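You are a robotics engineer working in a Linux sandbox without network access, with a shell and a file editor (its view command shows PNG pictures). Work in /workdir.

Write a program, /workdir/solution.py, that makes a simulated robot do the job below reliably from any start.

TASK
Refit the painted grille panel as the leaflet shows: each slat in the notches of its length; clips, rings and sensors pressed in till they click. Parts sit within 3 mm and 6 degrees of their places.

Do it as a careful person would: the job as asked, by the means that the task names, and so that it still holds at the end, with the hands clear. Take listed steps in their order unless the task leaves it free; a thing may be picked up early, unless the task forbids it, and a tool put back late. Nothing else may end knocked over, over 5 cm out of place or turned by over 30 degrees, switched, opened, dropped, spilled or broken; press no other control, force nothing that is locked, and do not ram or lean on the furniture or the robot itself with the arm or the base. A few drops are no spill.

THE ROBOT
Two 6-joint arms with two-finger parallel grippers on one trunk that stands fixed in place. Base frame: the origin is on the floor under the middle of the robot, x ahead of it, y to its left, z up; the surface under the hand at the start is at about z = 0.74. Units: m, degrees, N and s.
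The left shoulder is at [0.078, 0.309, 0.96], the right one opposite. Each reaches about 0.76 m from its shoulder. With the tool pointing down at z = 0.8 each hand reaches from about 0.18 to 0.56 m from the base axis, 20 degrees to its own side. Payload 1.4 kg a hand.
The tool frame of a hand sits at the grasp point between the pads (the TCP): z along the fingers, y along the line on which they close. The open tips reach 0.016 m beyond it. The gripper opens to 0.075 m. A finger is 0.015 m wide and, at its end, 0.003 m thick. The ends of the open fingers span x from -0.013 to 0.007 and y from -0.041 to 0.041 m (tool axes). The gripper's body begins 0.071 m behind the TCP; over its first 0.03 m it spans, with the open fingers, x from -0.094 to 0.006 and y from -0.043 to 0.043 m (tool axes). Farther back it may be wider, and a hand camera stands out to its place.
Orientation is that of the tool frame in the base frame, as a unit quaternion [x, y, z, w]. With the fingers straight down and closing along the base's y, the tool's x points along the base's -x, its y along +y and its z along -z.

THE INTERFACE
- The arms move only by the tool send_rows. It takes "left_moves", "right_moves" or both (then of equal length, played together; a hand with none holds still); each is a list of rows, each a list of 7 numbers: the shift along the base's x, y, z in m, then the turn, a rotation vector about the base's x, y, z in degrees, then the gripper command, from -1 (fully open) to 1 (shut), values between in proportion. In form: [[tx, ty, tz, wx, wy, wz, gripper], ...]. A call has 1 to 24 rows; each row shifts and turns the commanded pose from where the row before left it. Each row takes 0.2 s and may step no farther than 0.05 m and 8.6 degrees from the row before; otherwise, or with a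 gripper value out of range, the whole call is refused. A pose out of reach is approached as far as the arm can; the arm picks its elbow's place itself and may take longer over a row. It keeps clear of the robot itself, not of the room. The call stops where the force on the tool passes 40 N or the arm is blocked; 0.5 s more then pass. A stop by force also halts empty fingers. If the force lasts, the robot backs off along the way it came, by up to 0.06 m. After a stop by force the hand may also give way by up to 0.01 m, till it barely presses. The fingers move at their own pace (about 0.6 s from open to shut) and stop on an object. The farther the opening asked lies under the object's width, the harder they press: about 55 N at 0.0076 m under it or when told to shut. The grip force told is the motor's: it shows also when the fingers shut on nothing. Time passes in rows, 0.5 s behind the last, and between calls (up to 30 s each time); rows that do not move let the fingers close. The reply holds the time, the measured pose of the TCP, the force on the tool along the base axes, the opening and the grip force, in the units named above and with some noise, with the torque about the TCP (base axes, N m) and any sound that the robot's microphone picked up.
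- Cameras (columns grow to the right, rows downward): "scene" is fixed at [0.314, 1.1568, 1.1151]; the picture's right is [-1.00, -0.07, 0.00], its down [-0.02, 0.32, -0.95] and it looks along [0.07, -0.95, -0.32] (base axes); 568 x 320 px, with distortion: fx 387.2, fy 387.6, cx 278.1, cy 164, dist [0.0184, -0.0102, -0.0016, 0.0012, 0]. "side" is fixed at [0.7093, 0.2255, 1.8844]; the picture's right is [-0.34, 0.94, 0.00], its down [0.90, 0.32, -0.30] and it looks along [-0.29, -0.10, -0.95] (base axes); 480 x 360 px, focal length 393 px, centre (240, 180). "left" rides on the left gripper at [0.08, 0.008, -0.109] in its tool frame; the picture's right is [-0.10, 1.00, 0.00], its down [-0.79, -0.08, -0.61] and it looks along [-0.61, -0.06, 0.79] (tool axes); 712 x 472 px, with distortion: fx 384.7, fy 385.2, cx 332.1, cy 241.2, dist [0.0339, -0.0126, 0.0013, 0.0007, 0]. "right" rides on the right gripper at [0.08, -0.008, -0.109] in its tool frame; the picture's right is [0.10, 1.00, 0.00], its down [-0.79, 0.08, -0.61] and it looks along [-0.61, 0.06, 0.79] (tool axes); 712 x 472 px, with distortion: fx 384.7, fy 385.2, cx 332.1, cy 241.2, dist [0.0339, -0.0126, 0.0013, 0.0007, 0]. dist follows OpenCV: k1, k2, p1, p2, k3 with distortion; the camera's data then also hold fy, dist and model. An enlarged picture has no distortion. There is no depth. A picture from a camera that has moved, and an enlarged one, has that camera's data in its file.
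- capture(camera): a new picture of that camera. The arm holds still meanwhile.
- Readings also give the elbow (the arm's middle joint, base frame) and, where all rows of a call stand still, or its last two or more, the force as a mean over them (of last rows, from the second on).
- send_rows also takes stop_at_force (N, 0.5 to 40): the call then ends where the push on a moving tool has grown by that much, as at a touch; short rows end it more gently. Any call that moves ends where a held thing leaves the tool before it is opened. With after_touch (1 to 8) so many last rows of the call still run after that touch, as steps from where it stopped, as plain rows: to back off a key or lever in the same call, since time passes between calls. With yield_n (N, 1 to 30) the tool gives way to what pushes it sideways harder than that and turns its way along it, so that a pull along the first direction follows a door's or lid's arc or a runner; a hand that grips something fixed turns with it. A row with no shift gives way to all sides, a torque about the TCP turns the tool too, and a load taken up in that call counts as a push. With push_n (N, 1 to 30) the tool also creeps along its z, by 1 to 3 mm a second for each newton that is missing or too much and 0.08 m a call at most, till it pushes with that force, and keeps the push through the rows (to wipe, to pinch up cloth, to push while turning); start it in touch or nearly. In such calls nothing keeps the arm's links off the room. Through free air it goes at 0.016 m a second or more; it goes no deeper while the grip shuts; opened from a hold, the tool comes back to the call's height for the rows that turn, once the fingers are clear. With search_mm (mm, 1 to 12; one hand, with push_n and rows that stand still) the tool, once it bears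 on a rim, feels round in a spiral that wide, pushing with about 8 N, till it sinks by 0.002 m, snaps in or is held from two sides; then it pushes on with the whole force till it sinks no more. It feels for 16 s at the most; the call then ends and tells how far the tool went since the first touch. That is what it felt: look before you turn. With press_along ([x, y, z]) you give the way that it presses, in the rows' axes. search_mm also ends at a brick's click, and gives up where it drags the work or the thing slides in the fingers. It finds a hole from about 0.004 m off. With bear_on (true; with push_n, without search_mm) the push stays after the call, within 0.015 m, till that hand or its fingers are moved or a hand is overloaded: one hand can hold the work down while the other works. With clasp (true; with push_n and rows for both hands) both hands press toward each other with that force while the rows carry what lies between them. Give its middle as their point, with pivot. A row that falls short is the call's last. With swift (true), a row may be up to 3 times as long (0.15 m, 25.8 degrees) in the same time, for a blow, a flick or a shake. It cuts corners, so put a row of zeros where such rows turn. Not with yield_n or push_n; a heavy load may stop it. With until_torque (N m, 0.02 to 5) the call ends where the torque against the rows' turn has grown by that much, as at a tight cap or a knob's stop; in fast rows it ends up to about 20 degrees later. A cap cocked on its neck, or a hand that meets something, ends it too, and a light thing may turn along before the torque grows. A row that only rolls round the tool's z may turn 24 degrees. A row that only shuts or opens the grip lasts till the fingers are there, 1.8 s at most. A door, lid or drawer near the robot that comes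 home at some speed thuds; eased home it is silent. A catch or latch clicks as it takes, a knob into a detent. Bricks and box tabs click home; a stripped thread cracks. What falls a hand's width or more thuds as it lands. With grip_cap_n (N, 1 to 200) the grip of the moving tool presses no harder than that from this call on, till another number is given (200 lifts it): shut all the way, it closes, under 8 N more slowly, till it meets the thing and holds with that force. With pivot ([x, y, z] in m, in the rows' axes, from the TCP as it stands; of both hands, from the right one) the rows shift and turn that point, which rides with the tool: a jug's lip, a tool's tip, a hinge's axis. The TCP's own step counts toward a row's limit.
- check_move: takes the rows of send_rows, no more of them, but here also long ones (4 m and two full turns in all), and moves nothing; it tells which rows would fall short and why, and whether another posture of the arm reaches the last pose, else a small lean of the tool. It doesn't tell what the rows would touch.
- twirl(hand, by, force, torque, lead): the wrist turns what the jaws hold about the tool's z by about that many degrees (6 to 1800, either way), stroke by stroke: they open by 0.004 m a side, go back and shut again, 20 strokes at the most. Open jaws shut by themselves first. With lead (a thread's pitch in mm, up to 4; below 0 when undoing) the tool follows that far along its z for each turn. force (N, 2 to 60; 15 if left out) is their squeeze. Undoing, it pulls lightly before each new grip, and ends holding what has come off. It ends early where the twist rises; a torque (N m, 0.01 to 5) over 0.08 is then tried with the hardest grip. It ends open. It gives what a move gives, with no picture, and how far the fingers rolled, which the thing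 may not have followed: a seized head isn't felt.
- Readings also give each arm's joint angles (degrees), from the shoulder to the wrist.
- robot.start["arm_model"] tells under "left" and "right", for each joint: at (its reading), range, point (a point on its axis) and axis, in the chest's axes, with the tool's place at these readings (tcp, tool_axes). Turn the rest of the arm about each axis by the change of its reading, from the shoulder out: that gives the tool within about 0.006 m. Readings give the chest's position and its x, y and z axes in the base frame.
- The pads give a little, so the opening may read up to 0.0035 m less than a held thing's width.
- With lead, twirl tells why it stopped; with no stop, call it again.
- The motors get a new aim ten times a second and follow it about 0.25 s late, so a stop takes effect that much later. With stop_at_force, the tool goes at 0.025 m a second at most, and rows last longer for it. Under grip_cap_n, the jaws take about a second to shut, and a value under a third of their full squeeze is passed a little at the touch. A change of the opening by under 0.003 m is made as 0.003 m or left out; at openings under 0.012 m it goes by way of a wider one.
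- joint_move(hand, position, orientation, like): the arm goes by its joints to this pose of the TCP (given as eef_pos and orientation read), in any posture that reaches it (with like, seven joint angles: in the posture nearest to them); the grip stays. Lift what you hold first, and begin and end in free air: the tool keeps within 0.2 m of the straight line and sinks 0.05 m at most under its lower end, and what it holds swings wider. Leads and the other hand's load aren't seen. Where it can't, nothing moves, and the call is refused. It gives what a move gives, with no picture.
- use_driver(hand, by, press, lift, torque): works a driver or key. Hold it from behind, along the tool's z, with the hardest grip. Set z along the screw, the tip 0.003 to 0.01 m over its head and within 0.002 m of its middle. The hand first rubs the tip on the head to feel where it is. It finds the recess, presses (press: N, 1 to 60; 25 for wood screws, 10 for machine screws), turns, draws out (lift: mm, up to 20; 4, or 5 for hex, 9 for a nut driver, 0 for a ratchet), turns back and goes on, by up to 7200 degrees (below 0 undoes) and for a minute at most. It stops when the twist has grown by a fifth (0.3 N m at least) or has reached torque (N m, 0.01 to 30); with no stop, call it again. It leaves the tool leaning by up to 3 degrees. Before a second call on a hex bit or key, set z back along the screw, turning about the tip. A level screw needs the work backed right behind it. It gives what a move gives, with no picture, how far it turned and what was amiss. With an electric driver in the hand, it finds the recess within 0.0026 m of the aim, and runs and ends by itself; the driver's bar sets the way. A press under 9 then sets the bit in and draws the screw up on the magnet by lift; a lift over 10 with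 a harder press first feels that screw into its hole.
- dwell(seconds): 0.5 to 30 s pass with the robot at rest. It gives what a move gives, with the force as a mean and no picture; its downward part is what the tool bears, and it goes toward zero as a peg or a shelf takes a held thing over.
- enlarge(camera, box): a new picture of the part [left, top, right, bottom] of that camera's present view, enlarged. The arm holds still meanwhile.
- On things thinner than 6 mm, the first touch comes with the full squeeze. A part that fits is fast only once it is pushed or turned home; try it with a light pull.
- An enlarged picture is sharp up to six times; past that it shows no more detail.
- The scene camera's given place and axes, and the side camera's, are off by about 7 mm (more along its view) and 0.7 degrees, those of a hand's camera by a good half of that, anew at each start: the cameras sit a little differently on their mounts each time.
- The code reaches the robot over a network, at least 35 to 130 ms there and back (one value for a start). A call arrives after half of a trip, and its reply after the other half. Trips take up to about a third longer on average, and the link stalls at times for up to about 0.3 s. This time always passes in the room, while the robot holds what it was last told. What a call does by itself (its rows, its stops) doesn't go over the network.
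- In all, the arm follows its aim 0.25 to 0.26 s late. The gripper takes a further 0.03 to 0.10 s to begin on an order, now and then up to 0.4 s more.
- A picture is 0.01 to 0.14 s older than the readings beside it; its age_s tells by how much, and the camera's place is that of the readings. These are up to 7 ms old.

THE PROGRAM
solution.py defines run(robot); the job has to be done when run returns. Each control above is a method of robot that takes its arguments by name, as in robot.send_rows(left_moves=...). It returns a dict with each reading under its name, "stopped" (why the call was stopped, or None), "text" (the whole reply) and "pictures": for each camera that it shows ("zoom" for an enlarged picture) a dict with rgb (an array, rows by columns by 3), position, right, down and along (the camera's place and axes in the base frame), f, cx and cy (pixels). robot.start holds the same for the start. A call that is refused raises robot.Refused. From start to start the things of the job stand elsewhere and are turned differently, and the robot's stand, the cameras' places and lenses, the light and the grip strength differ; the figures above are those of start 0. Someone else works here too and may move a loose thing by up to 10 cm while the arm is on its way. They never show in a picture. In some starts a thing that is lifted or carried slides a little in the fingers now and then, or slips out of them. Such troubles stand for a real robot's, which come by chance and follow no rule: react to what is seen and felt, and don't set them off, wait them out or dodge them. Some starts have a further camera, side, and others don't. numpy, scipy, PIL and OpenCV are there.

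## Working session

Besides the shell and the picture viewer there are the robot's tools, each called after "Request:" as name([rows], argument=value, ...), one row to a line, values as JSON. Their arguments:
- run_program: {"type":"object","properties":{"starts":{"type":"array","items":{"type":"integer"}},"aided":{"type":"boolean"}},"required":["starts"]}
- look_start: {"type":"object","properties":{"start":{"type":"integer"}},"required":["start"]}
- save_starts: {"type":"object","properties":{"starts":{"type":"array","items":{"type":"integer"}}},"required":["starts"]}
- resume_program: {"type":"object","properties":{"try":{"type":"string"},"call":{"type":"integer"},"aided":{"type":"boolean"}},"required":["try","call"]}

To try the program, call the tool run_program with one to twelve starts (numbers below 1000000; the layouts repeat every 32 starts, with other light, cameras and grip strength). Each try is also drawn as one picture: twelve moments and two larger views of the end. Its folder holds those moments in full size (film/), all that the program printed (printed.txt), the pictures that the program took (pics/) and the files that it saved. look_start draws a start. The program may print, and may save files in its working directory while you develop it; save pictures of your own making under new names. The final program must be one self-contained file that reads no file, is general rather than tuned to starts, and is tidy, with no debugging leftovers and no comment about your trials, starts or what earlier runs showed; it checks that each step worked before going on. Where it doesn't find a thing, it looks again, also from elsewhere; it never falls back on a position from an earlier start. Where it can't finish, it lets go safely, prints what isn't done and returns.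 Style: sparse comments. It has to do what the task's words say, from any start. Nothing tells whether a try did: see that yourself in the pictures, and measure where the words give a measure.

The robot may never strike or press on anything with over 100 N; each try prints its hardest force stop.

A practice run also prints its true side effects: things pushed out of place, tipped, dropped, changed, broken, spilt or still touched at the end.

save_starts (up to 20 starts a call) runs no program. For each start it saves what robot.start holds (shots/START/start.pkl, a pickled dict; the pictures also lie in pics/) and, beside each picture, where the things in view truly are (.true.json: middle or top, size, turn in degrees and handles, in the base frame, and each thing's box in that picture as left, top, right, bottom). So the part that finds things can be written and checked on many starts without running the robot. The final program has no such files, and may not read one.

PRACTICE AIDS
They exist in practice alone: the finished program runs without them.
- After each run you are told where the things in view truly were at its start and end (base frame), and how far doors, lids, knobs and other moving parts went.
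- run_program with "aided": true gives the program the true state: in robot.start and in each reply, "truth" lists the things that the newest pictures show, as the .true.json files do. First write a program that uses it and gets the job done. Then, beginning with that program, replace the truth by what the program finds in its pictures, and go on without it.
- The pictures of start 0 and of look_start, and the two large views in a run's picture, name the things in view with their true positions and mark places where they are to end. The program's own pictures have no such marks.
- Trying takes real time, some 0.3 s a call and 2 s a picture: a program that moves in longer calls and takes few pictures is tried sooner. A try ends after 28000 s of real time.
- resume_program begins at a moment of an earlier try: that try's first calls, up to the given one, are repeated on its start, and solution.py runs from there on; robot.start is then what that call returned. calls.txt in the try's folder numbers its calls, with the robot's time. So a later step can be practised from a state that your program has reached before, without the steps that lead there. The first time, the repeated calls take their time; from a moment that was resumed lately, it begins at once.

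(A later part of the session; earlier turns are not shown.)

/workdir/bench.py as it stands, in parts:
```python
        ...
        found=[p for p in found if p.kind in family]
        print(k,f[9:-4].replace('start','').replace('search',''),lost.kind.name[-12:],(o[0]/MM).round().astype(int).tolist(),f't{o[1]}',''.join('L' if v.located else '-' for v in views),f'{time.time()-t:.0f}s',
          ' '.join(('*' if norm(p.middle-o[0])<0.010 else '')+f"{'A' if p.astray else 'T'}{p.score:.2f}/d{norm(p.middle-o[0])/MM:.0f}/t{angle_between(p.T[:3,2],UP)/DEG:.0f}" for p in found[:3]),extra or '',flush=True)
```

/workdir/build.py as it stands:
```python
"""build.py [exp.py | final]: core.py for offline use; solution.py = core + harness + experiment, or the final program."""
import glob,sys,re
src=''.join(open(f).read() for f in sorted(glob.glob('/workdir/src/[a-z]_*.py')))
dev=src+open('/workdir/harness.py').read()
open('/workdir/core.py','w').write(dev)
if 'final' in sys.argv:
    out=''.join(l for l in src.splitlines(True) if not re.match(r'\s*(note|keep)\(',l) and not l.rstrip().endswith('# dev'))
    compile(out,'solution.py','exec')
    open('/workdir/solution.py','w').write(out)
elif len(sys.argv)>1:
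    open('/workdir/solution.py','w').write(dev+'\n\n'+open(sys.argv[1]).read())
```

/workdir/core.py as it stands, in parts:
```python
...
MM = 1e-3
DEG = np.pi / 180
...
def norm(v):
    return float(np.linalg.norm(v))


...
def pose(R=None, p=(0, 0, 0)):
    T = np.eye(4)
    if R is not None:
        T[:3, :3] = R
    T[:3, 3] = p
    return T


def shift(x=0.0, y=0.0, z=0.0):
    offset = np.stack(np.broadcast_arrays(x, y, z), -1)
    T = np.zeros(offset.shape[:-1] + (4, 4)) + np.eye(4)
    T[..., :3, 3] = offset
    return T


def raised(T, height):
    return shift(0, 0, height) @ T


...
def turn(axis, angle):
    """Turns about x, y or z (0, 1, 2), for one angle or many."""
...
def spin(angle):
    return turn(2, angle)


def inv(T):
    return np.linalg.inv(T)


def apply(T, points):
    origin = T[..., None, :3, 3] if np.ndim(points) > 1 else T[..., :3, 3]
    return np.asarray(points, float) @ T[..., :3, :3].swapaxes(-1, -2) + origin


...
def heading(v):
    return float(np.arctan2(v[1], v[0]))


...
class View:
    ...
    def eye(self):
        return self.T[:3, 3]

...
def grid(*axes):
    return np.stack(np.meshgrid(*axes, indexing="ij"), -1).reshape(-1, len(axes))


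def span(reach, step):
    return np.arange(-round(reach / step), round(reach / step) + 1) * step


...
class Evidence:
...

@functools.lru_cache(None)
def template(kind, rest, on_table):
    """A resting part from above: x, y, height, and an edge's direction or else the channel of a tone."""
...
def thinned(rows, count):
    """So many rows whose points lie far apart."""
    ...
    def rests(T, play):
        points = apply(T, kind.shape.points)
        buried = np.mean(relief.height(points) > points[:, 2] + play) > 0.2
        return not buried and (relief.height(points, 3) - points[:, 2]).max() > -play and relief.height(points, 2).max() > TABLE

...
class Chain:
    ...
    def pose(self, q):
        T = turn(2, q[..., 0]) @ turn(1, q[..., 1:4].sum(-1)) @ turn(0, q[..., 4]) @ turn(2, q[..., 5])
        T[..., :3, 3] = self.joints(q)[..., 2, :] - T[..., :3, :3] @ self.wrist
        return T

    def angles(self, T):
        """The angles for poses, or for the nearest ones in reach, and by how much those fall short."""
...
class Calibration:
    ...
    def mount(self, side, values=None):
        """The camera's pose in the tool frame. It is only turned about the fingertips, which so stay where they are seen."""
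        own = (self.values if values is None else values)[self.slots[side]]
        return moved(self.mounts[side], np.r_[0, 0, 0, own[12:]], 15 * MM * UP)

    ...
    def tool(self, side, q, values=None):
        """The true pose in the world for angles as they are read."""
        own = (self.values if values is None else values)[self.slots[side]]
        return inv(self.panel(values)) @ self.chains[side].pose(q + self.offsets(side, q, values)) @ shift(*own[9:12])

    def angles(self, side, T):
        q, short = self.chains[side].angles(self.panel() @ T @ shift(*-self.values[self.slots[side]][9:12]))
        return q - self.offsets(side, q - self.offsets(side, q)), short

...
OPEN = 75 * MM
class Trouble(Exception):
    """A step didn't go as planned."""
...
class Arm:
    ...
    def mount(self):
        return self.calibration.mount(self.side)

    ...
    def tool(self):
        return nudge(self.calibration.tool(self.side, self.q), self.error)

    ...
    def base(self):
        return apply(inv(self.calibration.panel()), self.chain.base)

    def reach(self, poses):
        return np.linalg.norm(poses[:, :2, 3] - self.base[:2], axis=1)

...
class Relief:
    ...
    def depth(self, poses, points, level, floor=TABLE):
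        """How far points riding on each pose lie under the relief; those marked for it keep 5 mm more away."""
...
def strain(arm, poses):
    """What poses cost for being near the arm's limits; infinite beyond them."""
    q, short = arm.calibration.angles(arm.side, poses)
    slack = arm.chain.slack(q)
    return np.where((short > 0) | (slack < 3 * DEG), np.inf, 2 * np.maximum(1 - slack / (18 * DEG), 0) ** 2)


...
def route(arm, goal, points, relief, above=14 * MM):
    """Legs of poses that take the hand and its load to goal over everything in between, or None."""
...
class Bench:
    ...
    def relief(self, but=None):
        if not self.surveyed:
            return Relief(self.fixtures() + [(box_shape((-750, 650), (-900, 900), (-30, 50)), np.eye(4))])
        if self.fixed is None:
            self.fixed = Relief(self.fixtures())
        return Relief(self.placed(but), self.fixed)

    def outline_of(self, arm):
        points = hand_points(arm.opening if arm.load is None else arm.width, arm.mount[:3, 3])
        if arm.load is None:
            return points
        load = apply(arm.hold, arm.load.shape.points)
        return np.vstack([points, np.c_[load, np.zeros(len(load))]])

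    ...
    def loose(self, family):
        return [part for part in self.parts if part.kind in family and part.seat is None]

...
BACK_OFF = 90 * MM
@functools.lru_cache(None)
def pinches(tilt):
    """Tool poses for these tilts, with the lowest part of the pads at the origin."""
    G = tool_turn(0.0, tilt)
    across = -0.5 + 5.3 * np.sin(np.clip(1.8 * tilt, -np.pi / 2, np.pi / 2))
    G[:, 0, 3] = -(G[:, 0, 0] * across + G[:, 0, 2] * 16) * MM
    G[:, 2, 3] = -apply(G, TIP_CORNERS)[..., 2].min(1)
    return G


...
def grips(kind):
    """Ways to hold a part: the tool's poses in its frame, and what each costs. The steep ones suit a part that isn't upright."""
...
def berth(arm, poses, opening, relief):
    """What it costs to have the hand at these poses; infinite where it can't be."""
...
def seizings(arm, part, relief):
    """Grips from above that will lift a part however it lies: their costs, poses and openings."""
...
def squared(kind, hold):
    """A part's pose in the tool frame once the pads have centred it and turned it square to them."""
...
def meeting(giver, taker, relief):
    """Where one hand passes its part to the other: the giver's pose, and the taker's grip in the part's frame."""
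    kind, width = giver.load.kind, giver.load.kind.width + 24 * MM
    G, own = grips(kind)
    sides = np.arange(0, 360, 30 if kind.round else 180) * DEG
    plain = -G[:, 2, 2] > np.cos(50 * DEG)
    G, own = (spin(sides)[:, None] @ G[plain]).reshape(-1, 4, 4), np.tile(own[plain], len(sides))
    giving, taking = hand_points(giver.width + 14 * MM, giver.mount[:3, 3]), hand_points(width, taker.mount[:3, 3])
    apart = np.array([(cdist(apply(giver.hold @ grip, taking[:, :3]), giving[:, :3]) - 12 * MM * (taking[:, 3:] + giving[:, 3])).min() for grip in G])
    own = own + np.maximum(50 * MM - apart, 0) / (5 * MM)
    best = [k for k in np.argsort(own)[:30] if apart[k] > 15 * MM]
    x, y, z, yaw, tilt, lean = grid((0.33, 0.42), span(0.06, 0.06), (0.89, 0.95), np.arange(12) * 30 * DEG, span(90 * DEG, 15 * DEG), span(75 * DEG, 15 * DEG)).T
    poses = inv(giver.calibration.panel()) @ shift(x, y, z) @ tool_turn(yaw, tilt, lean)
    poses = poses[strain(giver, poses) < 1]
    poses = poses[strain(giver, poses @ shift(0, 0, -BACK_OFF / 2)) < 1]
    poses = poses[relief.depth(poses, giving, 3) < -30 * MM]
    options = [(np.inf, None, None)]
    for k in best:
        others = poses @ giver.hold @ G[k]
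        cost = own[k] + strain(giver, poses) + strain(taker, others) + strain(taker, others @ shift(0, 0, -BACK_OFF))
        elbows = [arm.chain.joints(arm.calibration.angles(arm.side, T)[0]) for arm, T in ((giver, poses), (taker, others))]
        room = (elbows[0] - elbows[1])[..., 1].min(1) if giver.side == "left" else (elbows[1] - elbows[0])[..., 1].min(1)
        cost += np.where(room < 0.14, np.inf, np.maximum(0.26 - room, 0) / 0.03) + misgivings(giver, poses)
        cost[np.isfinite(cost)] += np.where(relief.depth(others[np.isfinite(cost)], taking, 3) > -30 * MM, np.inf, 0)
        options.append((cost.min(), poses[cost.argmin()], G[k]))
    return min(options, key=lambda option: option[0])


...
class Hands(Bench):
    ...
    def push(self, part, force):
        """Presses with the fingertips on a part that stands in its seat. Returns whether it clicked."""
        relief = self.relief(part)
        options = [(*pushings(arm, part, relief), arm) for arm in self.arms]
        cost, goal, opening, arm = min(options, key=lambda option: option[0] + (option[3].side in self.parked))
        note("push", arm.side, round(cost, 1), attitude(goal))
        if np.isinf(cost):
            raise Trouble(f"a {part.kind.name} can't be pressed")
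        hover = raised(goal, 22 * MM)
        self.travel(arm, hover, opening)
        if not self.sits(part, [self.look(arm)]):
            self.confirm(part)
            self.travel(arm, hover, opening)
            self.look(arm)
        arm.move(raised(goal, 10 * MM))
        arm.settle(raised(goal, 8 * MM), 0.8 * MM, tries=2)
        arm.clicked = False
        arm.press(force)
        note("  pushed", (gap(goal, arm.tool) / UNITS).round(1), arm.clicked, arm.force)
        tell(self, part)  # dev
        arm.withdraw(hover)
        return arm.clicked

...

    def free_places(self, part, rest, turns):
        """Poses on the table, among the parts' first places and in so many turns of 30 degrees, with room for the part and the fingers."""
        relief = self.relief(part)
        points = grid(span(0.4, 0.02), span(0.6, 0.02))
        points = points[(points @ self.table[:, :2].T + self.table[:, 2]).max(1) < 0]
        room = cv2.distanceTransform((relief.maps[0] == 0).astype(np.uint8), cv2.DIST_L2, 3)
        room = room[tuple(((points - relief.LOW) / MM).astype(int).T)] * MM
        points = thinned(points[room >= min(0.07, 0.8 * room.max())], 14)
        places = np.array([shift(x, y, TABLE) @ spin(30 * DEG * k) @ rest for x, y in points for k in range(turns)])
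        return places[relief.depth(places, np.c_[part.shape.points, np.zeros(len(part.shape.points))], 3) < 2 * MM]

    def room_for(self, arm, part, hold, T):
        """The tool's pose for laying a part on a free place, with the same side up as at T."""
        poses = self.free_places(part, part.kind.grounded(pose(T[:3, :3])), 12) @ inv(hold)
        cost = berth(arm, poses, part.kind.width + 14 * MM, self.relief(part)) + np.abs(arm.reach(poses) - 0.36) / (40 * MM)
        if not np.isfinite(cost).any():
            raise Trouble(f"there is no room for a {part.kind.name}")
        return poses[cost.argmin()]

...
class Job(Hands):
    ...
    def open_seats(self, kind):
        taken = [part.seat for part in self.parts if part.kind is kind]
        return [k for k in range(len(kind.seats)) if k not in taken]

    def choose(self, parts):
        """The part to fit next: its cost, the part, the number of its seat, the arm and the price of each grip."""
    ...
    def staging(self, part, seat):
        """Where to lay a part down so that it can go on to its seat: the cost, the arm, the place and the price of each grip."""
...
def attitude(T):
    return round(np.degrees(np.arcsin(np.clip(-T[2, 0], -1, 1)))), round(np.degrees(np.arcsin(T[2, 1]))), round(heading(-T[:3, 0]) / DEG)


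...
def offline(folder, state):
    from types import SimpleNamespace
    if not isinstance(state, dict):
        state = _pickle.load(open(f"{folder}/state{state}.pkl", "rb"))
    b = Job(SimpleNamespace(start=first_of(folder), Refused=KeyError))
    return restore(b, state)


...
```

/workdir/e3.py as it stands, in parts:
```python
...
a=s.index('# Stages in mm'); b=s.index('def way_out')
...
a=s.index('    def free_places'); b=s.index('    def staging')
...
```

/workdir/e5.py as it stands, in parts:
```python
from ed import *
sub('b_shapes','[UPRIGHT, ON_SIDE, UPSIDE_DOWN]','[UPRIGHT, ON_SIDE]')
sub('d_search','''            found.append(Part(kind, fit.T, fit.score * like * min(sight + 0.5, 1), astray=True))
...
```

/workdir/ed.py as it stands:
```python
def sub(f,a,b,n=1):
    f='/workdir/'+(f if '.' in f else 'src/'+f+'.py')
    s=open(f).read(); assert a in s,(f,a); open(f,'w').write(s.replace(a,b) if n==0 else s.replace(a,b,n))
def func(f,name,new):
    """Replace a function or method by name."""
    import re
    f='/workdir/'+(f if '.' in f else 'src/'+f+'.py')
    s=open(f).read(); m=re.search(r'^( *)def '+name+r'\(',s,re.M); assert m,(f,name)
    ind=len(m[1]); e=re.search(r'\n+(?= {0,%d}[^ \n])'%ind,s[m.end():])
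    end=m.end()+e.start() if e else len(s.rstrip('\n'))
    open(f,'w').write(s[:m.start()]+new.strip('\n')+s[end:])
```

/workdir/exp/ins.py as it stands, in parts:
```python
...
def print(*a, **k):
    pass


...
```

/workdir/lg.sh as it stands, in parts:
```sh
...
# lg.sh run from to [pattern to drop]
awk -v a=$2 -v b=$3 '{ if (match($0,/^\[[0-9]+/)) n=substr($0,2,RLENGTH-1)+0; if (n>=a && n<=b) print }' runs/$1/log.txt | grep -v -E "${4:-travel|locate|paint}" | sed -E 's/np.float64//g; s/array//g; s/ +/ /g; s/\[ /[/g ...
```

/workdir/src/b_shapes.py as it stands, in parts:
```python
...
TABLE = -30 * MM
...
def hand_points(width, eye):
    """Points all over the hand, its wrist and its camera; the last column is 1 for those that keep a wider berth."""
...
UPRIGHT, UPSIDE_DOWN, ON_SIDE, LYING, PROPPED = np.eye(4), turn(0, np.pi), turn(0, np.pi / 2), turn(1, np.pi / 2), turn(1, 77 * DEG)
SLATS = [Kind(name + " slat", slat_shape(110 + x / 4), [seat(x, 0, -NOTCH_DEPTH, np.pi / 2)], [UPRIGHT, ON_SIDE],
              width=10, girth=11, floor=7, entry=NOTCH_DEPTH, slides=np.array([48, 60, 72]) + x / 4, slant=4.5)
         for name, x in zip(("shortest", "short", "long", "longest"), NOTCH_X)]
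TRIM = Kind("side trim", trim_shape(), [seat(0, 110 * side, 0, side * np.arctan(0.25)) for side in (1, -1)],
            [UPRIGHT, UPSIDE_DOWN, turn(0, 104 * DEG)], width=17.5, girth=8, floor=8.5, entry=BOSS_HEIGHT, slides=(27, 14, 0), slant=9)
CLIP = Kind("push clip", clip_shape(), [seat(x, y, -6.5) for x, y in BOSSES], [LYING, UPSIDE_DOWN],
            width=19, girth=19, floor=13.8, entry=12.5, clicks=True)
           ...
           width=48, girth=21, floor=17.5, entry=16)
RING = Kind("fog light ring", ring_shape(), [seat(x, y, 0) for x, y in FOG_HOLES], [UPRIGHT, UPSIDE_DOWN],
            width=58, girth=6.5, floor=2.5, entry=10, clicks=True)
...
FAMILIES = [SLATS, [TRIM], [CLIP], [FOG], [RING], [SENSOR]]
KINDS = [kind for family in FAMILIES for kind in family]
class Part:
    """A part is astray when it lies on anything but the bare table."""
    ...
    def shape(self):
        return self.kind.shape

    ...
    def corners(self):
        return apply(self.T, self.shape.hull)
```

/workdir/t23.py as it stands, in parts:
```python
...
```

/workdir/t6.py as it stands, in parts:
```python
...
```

```bash
cd /workdir; cat > t38.py <<'E'
# offline check of rescue planning
from bench import *
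st=min(int(re.findall(r'\d+',f)[-1]) for f in glob.glob('runs/015_start10/state*.pkl'))
b=offline('runs/015_start10',st); rng=np.random.default_rng(int(sys.argv[1]))
def put(arm,T):
    arm.q=arm.calibration.angles(arm.side,T)[0]; arm.read=arm.chain.pose(arm.q); arm.error=np.zeros(6)
for kind,rest in ((SLATS[3],1),(SLATS[0],1),(TRIM,1),(TRIM,2),(RING,1))*2:
    part=Part(kind,np.eye(4)); P=b.free_places(part,kind.rests[rest],12); part.T=P[rng.integers(len(P))]; b.parts.append(part); t=time.time()
    S=[seizings(a,part,b.relief()) for a in b.arms]; i=int(S[1][0].min()<S[0][0].min()); giver,taker=b.arms[i],b.arms[1-i]
    cost,poses,op=S[i]; k=cost.argmin()
    line=f'{kind.name} r{rest} {(part.middle/MM).round()} {giver.side} seize {cost[k]:.1f} {attitude(poses[k])} op{op[k]/MM:.0f}'
    if np.isinf(cost[k]): print(line); b.parts.remove(part); continue
    hold=inv(poses[k])@part.T; giver.hold=hold if kind.round else squared(kind,hold); giver.load=part; giver.width=op[k]-13*MM
    c,meet,grip=meeting(giver,taker,b.relief(part))
    line+=f' meet {c:.1f}'
    if np.isfinite(c):
        put(giver,poses[k]); r1=route(giver,meet,b.outline_of(giver),b.relief(part))
        put(giver,meet); part.T=meet@giver.hold
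        put(taker,b.calibration.tool(taker.side,np.array([55*np.sign(taker.chain.base[1]),-5,95,85,0,0])*DEG)); taker.opening=min(kind.width+24*MM,OPEN)
        back=part.T@grip@shift(0,0,-BACK_OFF); r2=route(taker,back,b.outline_of(taker),b.relief(part))
        G=apply(meet,b.outline_of(giver)[:,:3]); H=b.outline_of(taker)[:,:3]
        clear=min(cdist(apply(T,H),G).min() for leg in r2 for T in leg) if r2 else -1
        o=b.room_for(taker,part,inv(grip),UPRIGHT)
        put(taker,back); put(giver,meet@shift(0,0,-BACK_OFF/2)); giver.load=None; giver.opening=0
        r3=route(giver,b.calibration.tool(giver.side,np.array([55*np.sign(giver.chain.base[1]),-5,95,85,0,0])*DEG),b.outline_of(giver),b.relief(part))
        taker.load,taker.hold,taker.width=part,inv(grip),kind.width
        G=apply(back,b.outline_of(taker)[:,:3]); H=b.outline_of(giver)[:,:3]
        clear2=min(cdist(apply(T,H),G).min() for leg in r3 for T in leg) if r3 else -1
        r4=route(taker,raised(o,.03),b.outline_of(taker),b.relief(part))
        line+=f' at {(meet[:3,3]/MM).round()} gz {meet[:3,2].round(1)} tz {back[:3,2].round(1)} routes {[r is not None for r in (r1,r2,r3,r4)]} clear {clear/MM:.0f} {clear2/MM:.0f} down {attitude(o)}'
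    print(line,f'{time.time()-t:.0f}s',flush=True); giver.load=taker.load=None; b.parts.remove(part)
E
python3 t38.py 0
```

```text
Traceback (most recent call last):
  File "/workdir/t38.py", line 9, in <module>
    S=[seizings(a,part,b.relief()) for a in b.arms]; i=int(S[1][0].min()<S[0][0].min()); giver,taker=b.arms[i],b.arms[1-i]
       ~~~~~~~~^^^^^^^^^^^^^^^^^^^
  File "/workdir/core.py", line 1769, in seizings
    poses, widths = shift(*middles.T) @ spin(yaw) @ pinches(tilt), np.ptp(extents, axis=1)
                                                    ~~~~~~~^^^^^^
TypeError: unhashable type: 'numpy.ndarray'
```

```bash
cd /workdir; python3 - <<'E'
from ed import *
sub('h_grasp','@functools.lru_cache(None)\ndef pinches','def pinches')
E
python3 build.py; python3 t38.py 0
```

```text
Traceback (most recent call last):
  File "/workdir/t38.py", line 23, in <module>
    o=b.room_for(taker,part,inv(grip),UPRIGHT)
  File "/workdir/core.py", line 2151, in room_for
    raise Trouble(f"there is no room for a {part.kind.name}")
core.Trouble: there is no room for a longest slat
```

```bash
cd /workdir; cat > t39.py <<'E'
from bench import *
for run in ('015_start10','015_start11','014_start0','014_start1','014_start4','015_start34'):
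    st=min(int(re.findall(r'\d+',f)[-1]) for f in glob.glob(f'runs/{run}/state*.pkl'))
    b=offline('runs/'+run,st); part=b.loose(SLATS)[0]
    P=b.free_places(part,part.kind.rests[0],12); G,own=grips(part.kind)
    out=[]
    for arm in b.arms:
        c=np.array([berth(arm,P@g,24*MM,b.relief(part)) for g in G[::3]]); out.append(np.isfinite(c).sum(1).tolist())
    print(run,len(P),len(np.unique(P[:,:2,3].round(3),axis=0)),out,(np.unique(P[:,:2,3].round(3),axis=0)*1000).round().astype(int).tolist())
E
python3 t39.py
```

```text
015_start10 22 8 [[0, 0, 0, 0, 0, 4, 5, 7, 10, 10, 10, 10, 10, 9, 9, 8], [0, 0, 0, 0, 0, 0, 0, 0, 0, 0, 0, 0, 0, 0, 0, 0]] [[-20, 320], [-20, 340], [0, 320], [20, 320], [40, 320], [40, 340], [60, 320], [120, -320]]
015_start11 12 3 [[2, 2, 2, 2, 4, 6, 7, 7, 6, 6, 6, 6, 6, 6, 5, 5], [0, 0, 0, 0, 0, 0, 0, 0, 0, 0, 0, 0, 0, 0, 0, 0]] [[60, 320], [80, 320], [100, 300]]
014_start0 24 10 [[2, 8, 12, 13, 13, 12, 12, 11, 11, 11, 11, 11, 11, 11, 11, 0], [0, 0, 0, 0, 0, 0, 2, 2, 2, 2, 2, 2, 2, 2, 2, 2]] [[-200, -40], [-200, -20], [-200, 280], [-200, 300], [-200, 320], [-180, 360], [-180, 380], [-160, 380], [-80, 380], [-40, 360]]
014_start1 10 3 [[1, 2, 2, 2, 4, 4, 7, 7, 7, 5, 5, 5, 5, 5, 4, 3], [0, 0, 0, 0, 0, 0, 0, 0, 0, 0, 0, 0, 0, 0, 0, 0]] [[20, 340], [20, 360], [40, 320]]
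014_start4 6 2 [[0, 0, 0, 0, 0, 0, 0, 0, 0, 0, 0, 0, 0, 0, 0, 0], [0, 1, 1, 1, 0, 1, 1, 1, 1, 1, 2, 2, 2, 2, 1, 0]] [[120, -400], [180, -340]]
015_start34 20 6 [[12, 12, 12, 12, 12, 12, 12, 12, 10, 6, 6, 5, 5, 4, 2, 2], [0, 0, 0, 0, 0, 0, 0, 0, 0, 2, 2, 3, 3, 5, 4, 3]] [[-220, 100], [-220, 120], [-200, 40], [120, -320], [120, -300], [140, -400]]
```

```bash
cd /workdir; python3 - <<'E'
from ed import *
func('i_hands','free_places','''
    def free_places(self, part, rest, turns):
        """Poses on the table, among the parts' first places and in so many turns of 30 degrees, with room round the part."""
        relief = self.relief(part)
        room = cv2.distanceTransform((relief.maps[0] == 0).astype(np.uint8), cv2.DIST_L2, 3) * MM
        points = grid(span(0.4, 0.02), span(0.6, 0.02))
        points = points[(points @ self.table[:, :2].T + self.table[:, 2]).max(1) < 0]
        places = []
        for T in spin(30 * DEG * np.arange(turns)) @ rest:
            cells = ((points[:, None] + apply(T, part.shape.points)[:, :2] - relief.LOW) / MM).astype(int)
            clear = room[cells[..., 0], cells[..., 1]].min(1)
            enough = np.clip(0.7 * clear.max(), 12 * MM, (55 if part.kind.round else 18) * MM)
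            places += [shift(x, y, TABLE) @ T for x, y in thinned(points[clear > enough], 14)]
        return np.reshape(places, (-1, 4, 4))
''')
E
python3 build.py; python3 t39.py | cut -c1-200; python3 t38.py 0
```

```text
015_start10 124 50 [[3, 10, 16, 22, 28, 33, 36, 37, 39, 40, 43, 39, 38, 34, 26, 22], [0, 1, 0, 1, 2, 3, 4, 4, 5, 7, 9, 10, 11, 12, 10, 8]] [[-140, 80], [-140, 140], [-140, 180], [-140, 200], [-120, 16
015_start11 116 51 [[11, 13, 15, 21, 29, 28, 32, 34, 37, 41, 42, 43, 43, 43, 28, 21], [1, 2, 7, 11, 11, 11, 11, 11, 11, 11, 10, 10, 10, 10, 9, 5]] [[-200, -60], [-180, -300], [-180, -280], [-120, -440
014_start0 78 36 [[6, 15, 31, 43, 43, 42, 41, 40, 38, 37, 34, 33, 31, 29, 26, 0], [0, 1, 2, 4, 8, 12, 13, 14, 15, 16, 18, 18, 18, 18, 17, 16]] [[-200, -140], [-200, -100], [-200, -80], [-200, -20], [-
014_start1 99 45 [[6, 8, 17, 18, 19, 21, 26, 31, 34, 35, 37, 39, 38, 38, 30, 12], [0, 1, 4, 4, 7, 8, 8, 10, 11, 11, 11, 11, 12, 12, 7, 5]] [[-180, -220], [-180, -180], [-180, -140], [-180, 180], [-180
014_start4 101 53 [[4, 7, 20, 30, 30, 30, 28, 26, 23, 23, 22, 19, 18, 17, 15, 10], [2, 6, 11, 11, 13, 15, 16, 15, 16, 18, 20, 22, 21, 22, 17, 0]] [[-180, 40], [-180, 100], [-180, 120], [-180, 140], [-
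015_start34 143 61 [[24, 25, 35, 35, 35, 36, 35, 36, 33, 29, 32, 32, 31, 32, 28, 18], [0, 1, 5, 6, 9, 12, 16, 21, 23, 27, 33, 38, 43, 45, 35, 29]] [[-220, 100], [-220, 120], [-200, 20], [-200, 40], [-
longest slat r1 [-20. 360. -25.] left seize 0.2 (0, 0, -60) op33 meet 5.4 at [-203.  -83.  123.] gz [-0.2 -0.5 -0.8] tz [ 0.6  0.6 -0.5] routes [True, True, True, True] clear 60 69 down (48, 0, 0) 1s
shortest slat r1 [  0. 340. -25.] left seize 1.3 (9, 0, 30) op33 meet 6.0 at [-198. -203.  123.] gz [ 0.4 -0.8 -0.5] tz [ 0.3  0.7 -0.7] routes [True, True, True, True] clear 66 65 down (48, 0, 90) 1s
side trim r1 [  80. -340.  -22.] right seize 0.4 (18, 0, 0) op33 meet 3.9 at [-109. -200.  184.] gz [ 0.2  1.  -0.1] tz [-0.1 -0.9 -0.3] routes [True, True, True, True] clear 73 110 down (42, 0, 0) 1s
side trim r2 [ 80. 360. -20.] left seize inf (-54, 0, 90) op33Traceback (most recent call last):
  File "/workdir/t38.py", line 23, in <module>
    o=b.room_for(taker,part,inv(grip),UPRIGHT)
  File "/workdir/core.py", line 2154, in room_for
    raise Trouble(f"there is no room for a {part.kind.name}")
core.Trouble: there is no room for a fog light ring
```

```bash
cd /workdir; python3 - <<'E'
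from ed import *
sub('h_grasp','plain = -G[:, 2, 2] > np.cos(50 * DEG)','plain = np.abs(np.arctan2(-G[:, 2, 0], -G[:, 2, 2]) - 9 * DEG) < 34 * DEG')
E
python3 build.py; python3 t38.py 1; python3 t38.py 2
```

```text
longest slat r1 [120. 280. -25.] left seize 2.0 (27, 0, -30) op33 meet 0.6 at [-198. -203.  123.] gz [-0.1 -1.  -0.2] tz [-0.   0.4 -0.9] routes [True, True, True, True] clear 64 74 down (30, 0, 0) 1s
shortest slat r1 [-120.  300.  -25.] left seize 0.2 (0, 0, 0) op33 meet 1.3 at [-203.  -83.  123.] gz [-0.3 -0.8 -0.5] tz [ 0.6  0.3 -0.8] routes [True, True, True, True] clear 59 81 down (30, 0, 90) 1s
side trim r1 [140.  20. -22.] left seize inf (-54, 0, -90) op33
side trim r2 [ 20. 300. -20.] left seize 0.3 (9, 0, -30) op33 meet inf 0s
longest slat r1 [ 140. -380.  -25.] left seize inf (-54, 0, -60) op33
shortest slat r1 [ 120. -260.  -25.] left seize inf (-54, 0, 90) op33
side trim r1 [120. 300. -22.] left seize 1.8 (27, 0, 30) op33 meet 4.1 at [-113.  -80.  184.] gz [ 0.1 -1.  -0.2] tz [ 0.1  1.  -0.1] routes [True, True, True, True] clear 83 126 down (6, 0, 30) 1s
side trim r2 [ 100. -360.  -20.] left seize inf (-54, 0, 90) op33Traceback (most recent call last):
  File "/workdir/t38.py", line 23, in <module>
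    o=b.room_for(taker,part,inv(grip),UPRIGHT)
  File "/workdir/core.py", line 2154, in room_for
    raise Trouble(f"there is no room for a {part.kind.name}")
core.Trouble: there is no room for a fog light ring
Traceback (most recent call last):
  File "/workdir/t38.py", line 23, in <module>
    o=b.room_for(taker,part,inv(grip),UPRIGHT)
  File "/workdir/core.py", line 2154, in room_for
    raise Trouble(f"there is no room for a {part.kind.name}")
core.Trouble: there is no room for a fog light ring
```

```bash
cd /workdir; python3 - <<'E'
from ed import *
sub('b_shapes','[UPRIGHT, UPSIDE_DOWN, turn(0, 104 * DEG)]','[UPRIGHT, UPSIDE_DOWN]')
sub('t38.py',',(TRIM,2)','')
sub('t38.py',"        o=b.room_for","""        if 'v' in sys.argv:
            Q=b.free_places(part,kind.rests[0],12); print(len(Q),attitude(grip),grip[:3,3],np.isfinite(strain(taker,Q@grip)).sum(),(b.relief(part).depth(Q@grip,hand_points(.072,taker.mount[:3,3]),0)/MM).round(1)[:8])
        o=b.room_for""")
sub('t38.py',"part.T=P[rng.integers(len(P))]","P=P[P[:,0,3]<.06]; part.T=P[rng.integers(len(P))]")
E
python3 build.py; python3 t38.py 1 v
```

```text
118 (30, 0, 0) [-0.1  0.   0. ] 10 [-7.  15.  16.1  1.  -7.  -7.  15.  -7. ]
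longest slat r1 [-120.  300.  -25.] left seize 0.2 (0, 0, 0) op33 meet 0.6 at [-113.  -80.  124.] gz [-0.2 -0.5 -0.8] tz [ 0.8  0.4 -0.4] routes [True, True, True, True] clear 40 79 down (30, 0, 0) 1s
133 (30, 0, 0) [-0.1  0.   0. ] 16 [-7.  15.  16.1  1.  -7.  -7.  12.7 -7. ]
shortest slat r1 [-120.  300.  -25.] left seize 0.2 (0, 0, 0) op33 meet 1.3 at [-203.  -83.  123.] gz [-0.3 -0.8 -0.5] tz [ 0.6  0.3 -0.8] routes [True, True, True, True] clear 59 81 down (30, 0, 90) 1s
160 (6, 0, 180) [ 0. -0.  0.] 5 [ 10.8  -8.5  -8.5  -8.5 110.1  -8.5  -8.5  -8.5]
side trim r1 [ 40. 360. -22.] left seize 0.7 (27, 0, 60) op33 meet 4.1 at [-113.  -80.  184.] gz [ 0.1 -1.  -0.2] tz [ 0.1  1.  -0.1] routes [True, True, True, True] clear 83 126 down (6, 0, 30) 1s
84 (15, 0, 30) [-0. -0.  0.] 0 [-2.5 -2.5 -2.5 -2.5 -2.5 -2.5 -2.5 -2.5]Traceback (most recent call last):
  File "/workdir/t38.py", line 25, in <module>
    o=b.room_for(taker,part,inv(grip),UPRIGHT)
  File "/workdir/core.py", line 2154, in room_for
    raise Trouble(f"there is no room for a {part.kind.name}")
core.Trouble: there is no room for a fog light ring
```

```bash
cd /workdir; python3 - <<'E'
from ed import *
sub('i_hands','(55 if part.kind.round else 18) * MM','(32 if part.kind.round else 18) * MM')
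sub('i_hands','thinned(points[clear > enough], 14)','thinned(points[clear > enough], 24)')
E
python3 build.py; python3 t38.py 1; python3 t38.py 2; time python3 t23.py 015_start10 015_start11 015_start34 015_start35 015_start39 014_start0 014_start1 014_start4 014_start5 014_start3206 014_start3207 014_start3208 014_start3209
```

```text
longest slat r1 [ 40. 340. -25.] left seize 1.4 (18, 0, -30) op33 meet 1.1 at [-198. -203.  123.] gz [-0.  -1.  -0.2] tz [ 0.3  0.4 -0.9] routes [True, True, True, True] clear 63 74 down (36, 0, 0) 1s
shortest slat r1 [ 60. 300. -25.] left seize 1.4 (18, 0, -30) op33 meet 3.1 at [-198. -203.  123.] gz [-0.  -1.  -0.2] tz [ 0.4  0.4 -0.8] routes [True, True, True, True] clear 65 72 down (42, 0, 90) 1s
side trim r1 [ 20. 340. -22.] left seize 1.3 (9, 0, 30) op33 meet 4.1 at [-201. -143.  183.] gz [ 0.3 -1.  -0.1] tz [-0.2  0.9 -0.3] routes [True, True, True, True] clear 79 115 down (30, 0, 30) 1s
fog light ring r1 [  0. 320. -23.] left seize 0.2 (0, 0, -75) op69 meet 5.3 at [-113.  -80.  184.] gz [ 0.3 -1.   0. ] tz [ 0.1  1.  -0.1] routes [True, True, True, True] clear 76 124 down (24, 0, 30) 1s
longest slat r1 [  0. 280. -25.] left seize 0.2 (0, 0, 0) op33 meet 6.0 at [-203.  -83.  123.] gz [-0.3 -0.8 -0.5] tz [ 0.4  0.4 -0.8] routes [True, True, True, True] clear 63 74 down (42, 0, 0) 1s
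shortest slat r1 [ 40. 320. -25.] left seize 0.3 (9, 0, 0) op33 meet 6.3 at [-203.  -83.  183.] gz [ 0.  -0.7 -0.7] tz [ 0.7  0.6 -0.4] routes [True, True, True, True] clear 51 75 down (42, 0, 90) 1s
side trim r1 [-40. 320. -22.] left seize 0.3 (9, 0, 60) op33 meet 4.1 at [-201. -143.  183.] gz [ 0.3 -1.  -0.1] tz [-0.2  0.9 -0.3] routes [True, True, True, True] clear 79 115 down (30, 0, 30) 1s
fog light ring r1 [  0. 320. -23.] left seize 0.2 (0, 0, -75) op69 meet 5.3 at [-113.  -80.  184.] gz [ 0.3 -1.   0. ] tz [ 0.1  1.  -0.1] routes [True, True, True, True] clear 76 124 down (24, 0, 30) 1s
longest slat r1 [-40. 400. -25.] left seize 0.2 (0, 0, 120) op33 meet 5.8 at [-198. -203.  123.] gz [ 0.8 -0.3 -0.5] tz [ 0.1  0.9 -0.4] routes [True, True, True, True] clear 66 50 down (42, 0, 0) 1s
shortest slat r1 [  0. 340. -25.] left seize 1.3 (9, 0, 30) op33 meet 6.3 at [-203.  -83.  183.] gz [ 0.  -0.7 -0.7] tz [ 0.7  0.6 -0.4] routes [True, True, True, True] clear 51 75 down (42, 0, 90) 1s
side trim r1 [-120. -300.  -22.] right seize 1.2 (0, 0, 30) op33 meet 5.6 at [-201. -143.  183.] gz [ 0.2  1.  -0.1] tz [-0.1 -0.9 -0.3] routes [True, True, True, True] clear 80 119 down (24, 0, 0) 1s
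fog light ring r1 [-20. 320. -23.] left seize 0.2 (0, 0, 105) op69 meet 5.3 at [-113.  -80.  184.] gz [ 0.3 -1.   0. ] tz [ 0.1  1.  -0.1] routes [True, True, True, True] clear 76 124 down (24, 0, 30) 1s
longest slat r1 [ 20. 360. -25.] left seize 1.3 (9, 0, -30) op33 meet 2.2 at [-198. -203.  123.] gz [-0.  -1.  -0.2] tz [ 0.5  0.3 -0.8] routes [True, True, True, True] clear 62 71 down (42, 0, 0) 1s
shortest slat r1 [-40. 360. -25.] left seize 0.2 (0, 0, -60) op33 meet inf 0s
side trim r1 [  40. -300.  -22.] right seize 1.3 (9, 0, -30) op33 meet 4.2 at [-109. -200.  184.] gz [ 0.2  1.  -0.1] tz [-0.1 -0.9 -0.4] routes [True, True, True, True] clear 77 114 down (36, 0, 0) 1s
fog light ring r1 [  40. -300.  -23.] right seize 0.3 (9, 0, 105) op69 meet 5.2 at [-111. -140.  184.] gz [-0.3  1.  -0.1] tz [ 0.3 -0.9 -0. ] routes [True, True, True, True] clear 79 136 down (0, 0, 30) 1s
015_start10 2 0 1 0 | 2 11/13 | inf/3 inf/3 inf/inf inf/inf | 0 1 | 1 1 | 0 1 |
015_start11 0 1 1 0 | 2 8 | 2 5 9 inf/11 | 0 1 | 0 1 | 0 0 |
015_start34 0 1 1 0 | 2 3 | 5 inf/3 inf/4 inf/8 | 1 1 | 0 2 | 0 1 |
015_start35 2 0 0 1 | 2 4 | 2 8 9 inf/7 | 0 1 | 0 2 | 0 0 |
015_start39 2 1 0 0 | 2 2 | 10/9 inf/3 inf/4 inf/5 | 2 | 1 1 | 1 |
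014_start0 0 1 1 0 | 2 2 | 2 3 4 inf/9 | 0 0 | 1 0 | 1 0 |
014_start1 1 0 2 0 | 2 2 | 3 6 inf/3 inf/4 | 1 1 | 1 1 | 0 1 |
014_start4 1 0 1 0 | 3 5 | 3 7 inf/3 inf/6 | 0 1 | 0 0 | 0 0 |
014_start5 1 1 5 1 | 2 2 | 5 5 inf/4 inf/6 | 0 0 | 0 1 | 0 0 |
014_start3206 1 2 0 0 | 2 2 | 3 5 inf/9 inf/inf | 0 1 | 1 1 | 0 |
014_start3207 2 1 0 0 | 2 2 | 10/9 inf/3 inf/4 inf/5 | 0 2 | 1 1 | 1 1 |
014_start3208 0 0 1 1 | 2 2 | 2 2 inf/4 inf/11 | 1 0 | 1 2 | 0 1 |
014_start3209 1 1 1 1 | 2 5 | 2 5 6 inf/5 | 0 0 | 0 0 | 0 0 |
real	0m47.702s
user	0m47.448s
sys	0m0.408s
```

```bash
cd /workdir; python3 - <<'E'
from ed import *
sub('h_grasp','grid((0.33, 0.42), span(0.06, 0.06), (0.89, 0.95), np.arange(12) * 30 * DEG','grid((0.33, 0.42), span(0.14, 0.07), (0.89, 0.96), np.arange(18) * 20 * DEG')
sub('i_hands','''        if np.isinf(cost):
            raise Trouble(f"a {part.kind.name} can't be turned over")''','''        if np.isinf(cost):
            giver.failures.append(giver.origin)
            raise Trouble(f"a {part.kind.name} can't be turned over")''')
E
python3 build.py; python3 t38.py 2 | grep slat | cut -c1-170; python3 t38.py 3 | grep slat | cut -c1-170
cat > t40.py <<'E'
from bench import *
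for run in ('015_start10','014_start3206'):
    st=min(int(re.findall(r'\d+',f)[-1]) for f in glob.glob(f'runs/{run}/state*.pkl'))
    b=offline('runs/'+run,st)
    for fam in FAMILIES[:3]:
        while b.loose(fam):
            parts=b.loose(fam)[:1] if fam is SLATS else b.loose(fam)
            if not b.open_seats(parts[0].kind): parts[0].kind=[k for k in SLATS if b.open_seats(k)][0]
            cost,part,seat,arm,prices=b.choose(parts)
            if np.isinf(cost) and np.isinf(b.staging(part,seat)[0]):
                S=[seizings(a,part,b.relief()) for a in b.arms]; i=int(S[1][0].min()<S[0][0].min()); c,P,op=S[i]; k=c.argmin()
                print(run,(part.middle/MM).round(),round(part.score,2),'axis',round(heading(part.T[:3,2])/DEG),'reach',[a.reach(part.T[None]).round(2)*1000 for a in b.arms],round(c[k],1),attitude(P[k]),op[k]*1000,
                  'near',[(q.kind.name,round(norm(q.middle-part.middle)/MM)) for q in b.loose(KINDS) if q is not part and norm(q.middle-part.middle)<.08])
                if np.isfinite(c[k]):
                    hold=inv(P[k])@part.T; o=b.room_for(b.arms[i],part,hold,part.T); part.T=o@hold
                    cost,part,seat,arm,prices=b.choose([part]); print('    then',(part.middle/MM).round(),round(cost,1),round(b.staging(part,seat)[0],1))
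            part.seat=seat; part.T=part.kind.seats[seat]
E
python3 t40.py
```

```text
longest slat r1 [-40. 400. -25.] left seize 0.2 (0, 0, 120) op33 meet 5.8 at [-198. -213.  123.] gz [-0.1 -0.8 -0.6] tz [ 0.1  0.6 -0.8] routes [True, True, True, True] c
shortest slat r1 [  0. 340. -25.] left seize 1.3 (9, 0, 30) op33 meet 6.2 at [-203.  -73.  123.] gz [-0.1 -0.7 -0.7] tz [ 0.6  0.5 -0.5] routes [True, True, True, True] c
longest slat r1 [ 20. 360. -25.] left seize 1.3 (9, 0, -30) op33 meet 2.2 at [-198. -213.  123.] gz [-0.  -1.  -0.2] tz [ 0.5  0.3 -0.8] routes [True, True, True, True] c
shortest slat r1 [-40. 360. -25.] left seize 0.2 (0, 0, -60) op33 meet inf 0s
longest slat r1 [-20. 320. -25.] left seize 1.2 (0, 0, 30) op33 meet 5.8 at [-198. -213.  123.] gz [-0.1 -0.8 -0.6] tz [ 0.1  0.6 -0.8] routes [True, True, True, True] cl
shortest slat r1 [-40. 280. -25.] left seize 0.2 (0, 0, 0) op33 meet inf 0s
longest slat r1 [-100.  300.  -25.] left seize 0.2 (0, 0, 0) op33 meet 5.8 at [-205.   -4.  123.] gz [-0.1 -0.5 -0.8] tz [ 0.6  0.6 -0.5] routes [True, True, True, True] 
shortest slat r1 [  0. 320. -25.] left seize 1.2 (0, 0, 30) op33 meet inf 0s
015_start10 [120. -93. -21.] 0.77 axis 49 reach [array([640.]), array([670.])] inf (-54, 0, 0) 36.00000000000001 near []
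015_start10 [-105.  -60.  -21.] 0.77 axis 82 reach [array([430.]), array([520.])] 2.7 (27, 0, 0) 39.0 near [('parking sensor', 64)]
    then [-140.  240.  -21.] inf 3.2
014_start3206 [ 140. -176.  -21.] 0.91 axis -54 reach [array([690.]), array([680.])] 5.5 (54, 0, 30) 39.0 near []
    then [-180. -240.  -21.] inf 3.4
```

```bash
cd /workdir; cat > t41.py <<'E'
from bench import *
run='015_start10'
st=min(int(re.findall(r'\d+',f)[-1]) for f in glob.glob(f'runs/{run}/state*.pkl'))
b=offline('runs/'+run,st)
for p in b.parts:
    if p.kind in SLATS or p.kind is TRIM:
        if not b.open_seats(p.kind): p.kind=[k for k in SLATS if b.open_seats(k)][0]
        p.seat=b.open_seats(p.kind)[0]; p.T=p.kind.seats[p.seat]
part=min(b.loose([CLIP]),key=lambda p:norm(p.middle-(.12,-.093,-.02))); rel=b.relief()
print(b.leaflet[:3,3]*1000,heading(b.leaflet[:3,0])/DEG,[(a.base*1000).round() for a in b.arms],apply(part.T,[0,0,.019])*1000)
for arm in b.arms:
    yaw,tilt,lean=grid(np.arange(36)*10*DEG,span(66*DEG,6*DEG),span(48*DEG,8*DEG)).T
    R=spin(yaw)@turn(0,lean)@pinches(tilt)
    for dz in (-7,-4,-2,0):
        poses=shift(*(apply(part.T,[0,0,.019])+(0,0,dz*MM)))@R
        s=strain(arm,poses); w=np.ptp(poses[:,:3,1]@part.corners.T,axis=1)
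        d=np.full(len(poses),9.)
        for o in (30,33,36,39): 
            m=np.isfinite(s)&(np.round((w/MM+10)/3)*3==o); d[m]=rel.depth(poses[m],hand_points(o*MM,arm.mount[:3,3]),0)
        ks=np.argsort(d+1e-4*np.abs(lean))[:5]
        print(arm.side,dz,np.isfinite(s).sum(),(d<-.0008).sum(),[(round(yaw[k]/DEG),round(tilt[k]/DEG),round(lean[k]/DEG),round(d[k]/MM,1),round(s[k],1),round(w[k]/MM)) for k in ks])
E
python3 t41.py | sed 's/np.float64//g'
```

```text
[187.7 -48.2 -28.6] -7.112609328612878 [array([-481.,  147.,  192.]), array([-460., -453.,  193.])] [124.2 -88.3 -20.5]
left -7 1272 0 [(0, 36, -8, (0.4), (1.3), 25), (30, 36, -16, (2.4), (0.3), 21), (290, 36, 16, (3.3), (0.2), 26), (300, 36, 16, (3.3), (0.0), 27), (0, 36, -16, (4.3), (0.0), 25)]
left -4 1272 1 [(0, 36, -8, (-2.6), (1.3), 25), (30, 36, -16, (-0.6), (0.3), 21), (290, 36, 16, (0.3), (0.2), 26), (300, 36, 16, (0.3), (0.0), 27), (0, 36, -16, (1.3), (0.0), 25)]
left -2 1273 4 [(0, 36, -8, (-4.6), (1.4), 25), (30, 36, -16, (-2.6), (0.3), 21), (290, 36, 16, (-1.7), (0.2), 26), (300, 36, 16, (-1.7), (0.0), 27), (10, 36, -16, (-0.7), (0.0), 23)]
left 0 1273 20 [(30, 36, -16, (-4.6), (0.3), 21), (290, 36, 16, (-3.7), (0.2), 26), (300, 36, 16, (-3.7), (0.0), 27), (10, 36, -16, (-2.7), (0.0), 23), (0, 36, -16, (-2.7), (0.0), 25)]
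right -7 764 0 [(10, 36, 40, (9.0), (1.1), 21), (70, 54, -8, (9.6), (0.2), 21), (10, 42, 24, (9.9), (0.3), 23), (0, 36, 32, (11.4), (0.2), 24), (0, 30, 48, (11.9), (0.0), 22)]
right -4 767 0 [(10, 36, 40, (6.0), (1.1), 21), (70, 54, -8, (6.6), (0.2), 21), (10, 42, 24, (6.9), (0.3), 23), (0, 36, 32, (8.4), (0.2), 24), (0, 30, 48, (8.9), (0.0), 22)]
right -2 768 0 [(10, 36, 40, (4.0), (1.0), 21), (70, 54, -8, (4.6), (0.2), 21), (10, 42, 24, (4.9), (0.2), 23), (0, 36, 32, (6.4), (0.2), 24), (0, 30, 48, (6.9), (0.0), 22)]
right 0 770 0 [(10, 36, 40, (2.0), (1.0), 21), (70, 54, -8, (2.6), (0.2), 21), (10, 42, 24, (2.9), (0.2), 23), (0, 36, 32, (4.4), (0.2), 24), (0, 30, 48, (4.9), (0.0), 22)]
```

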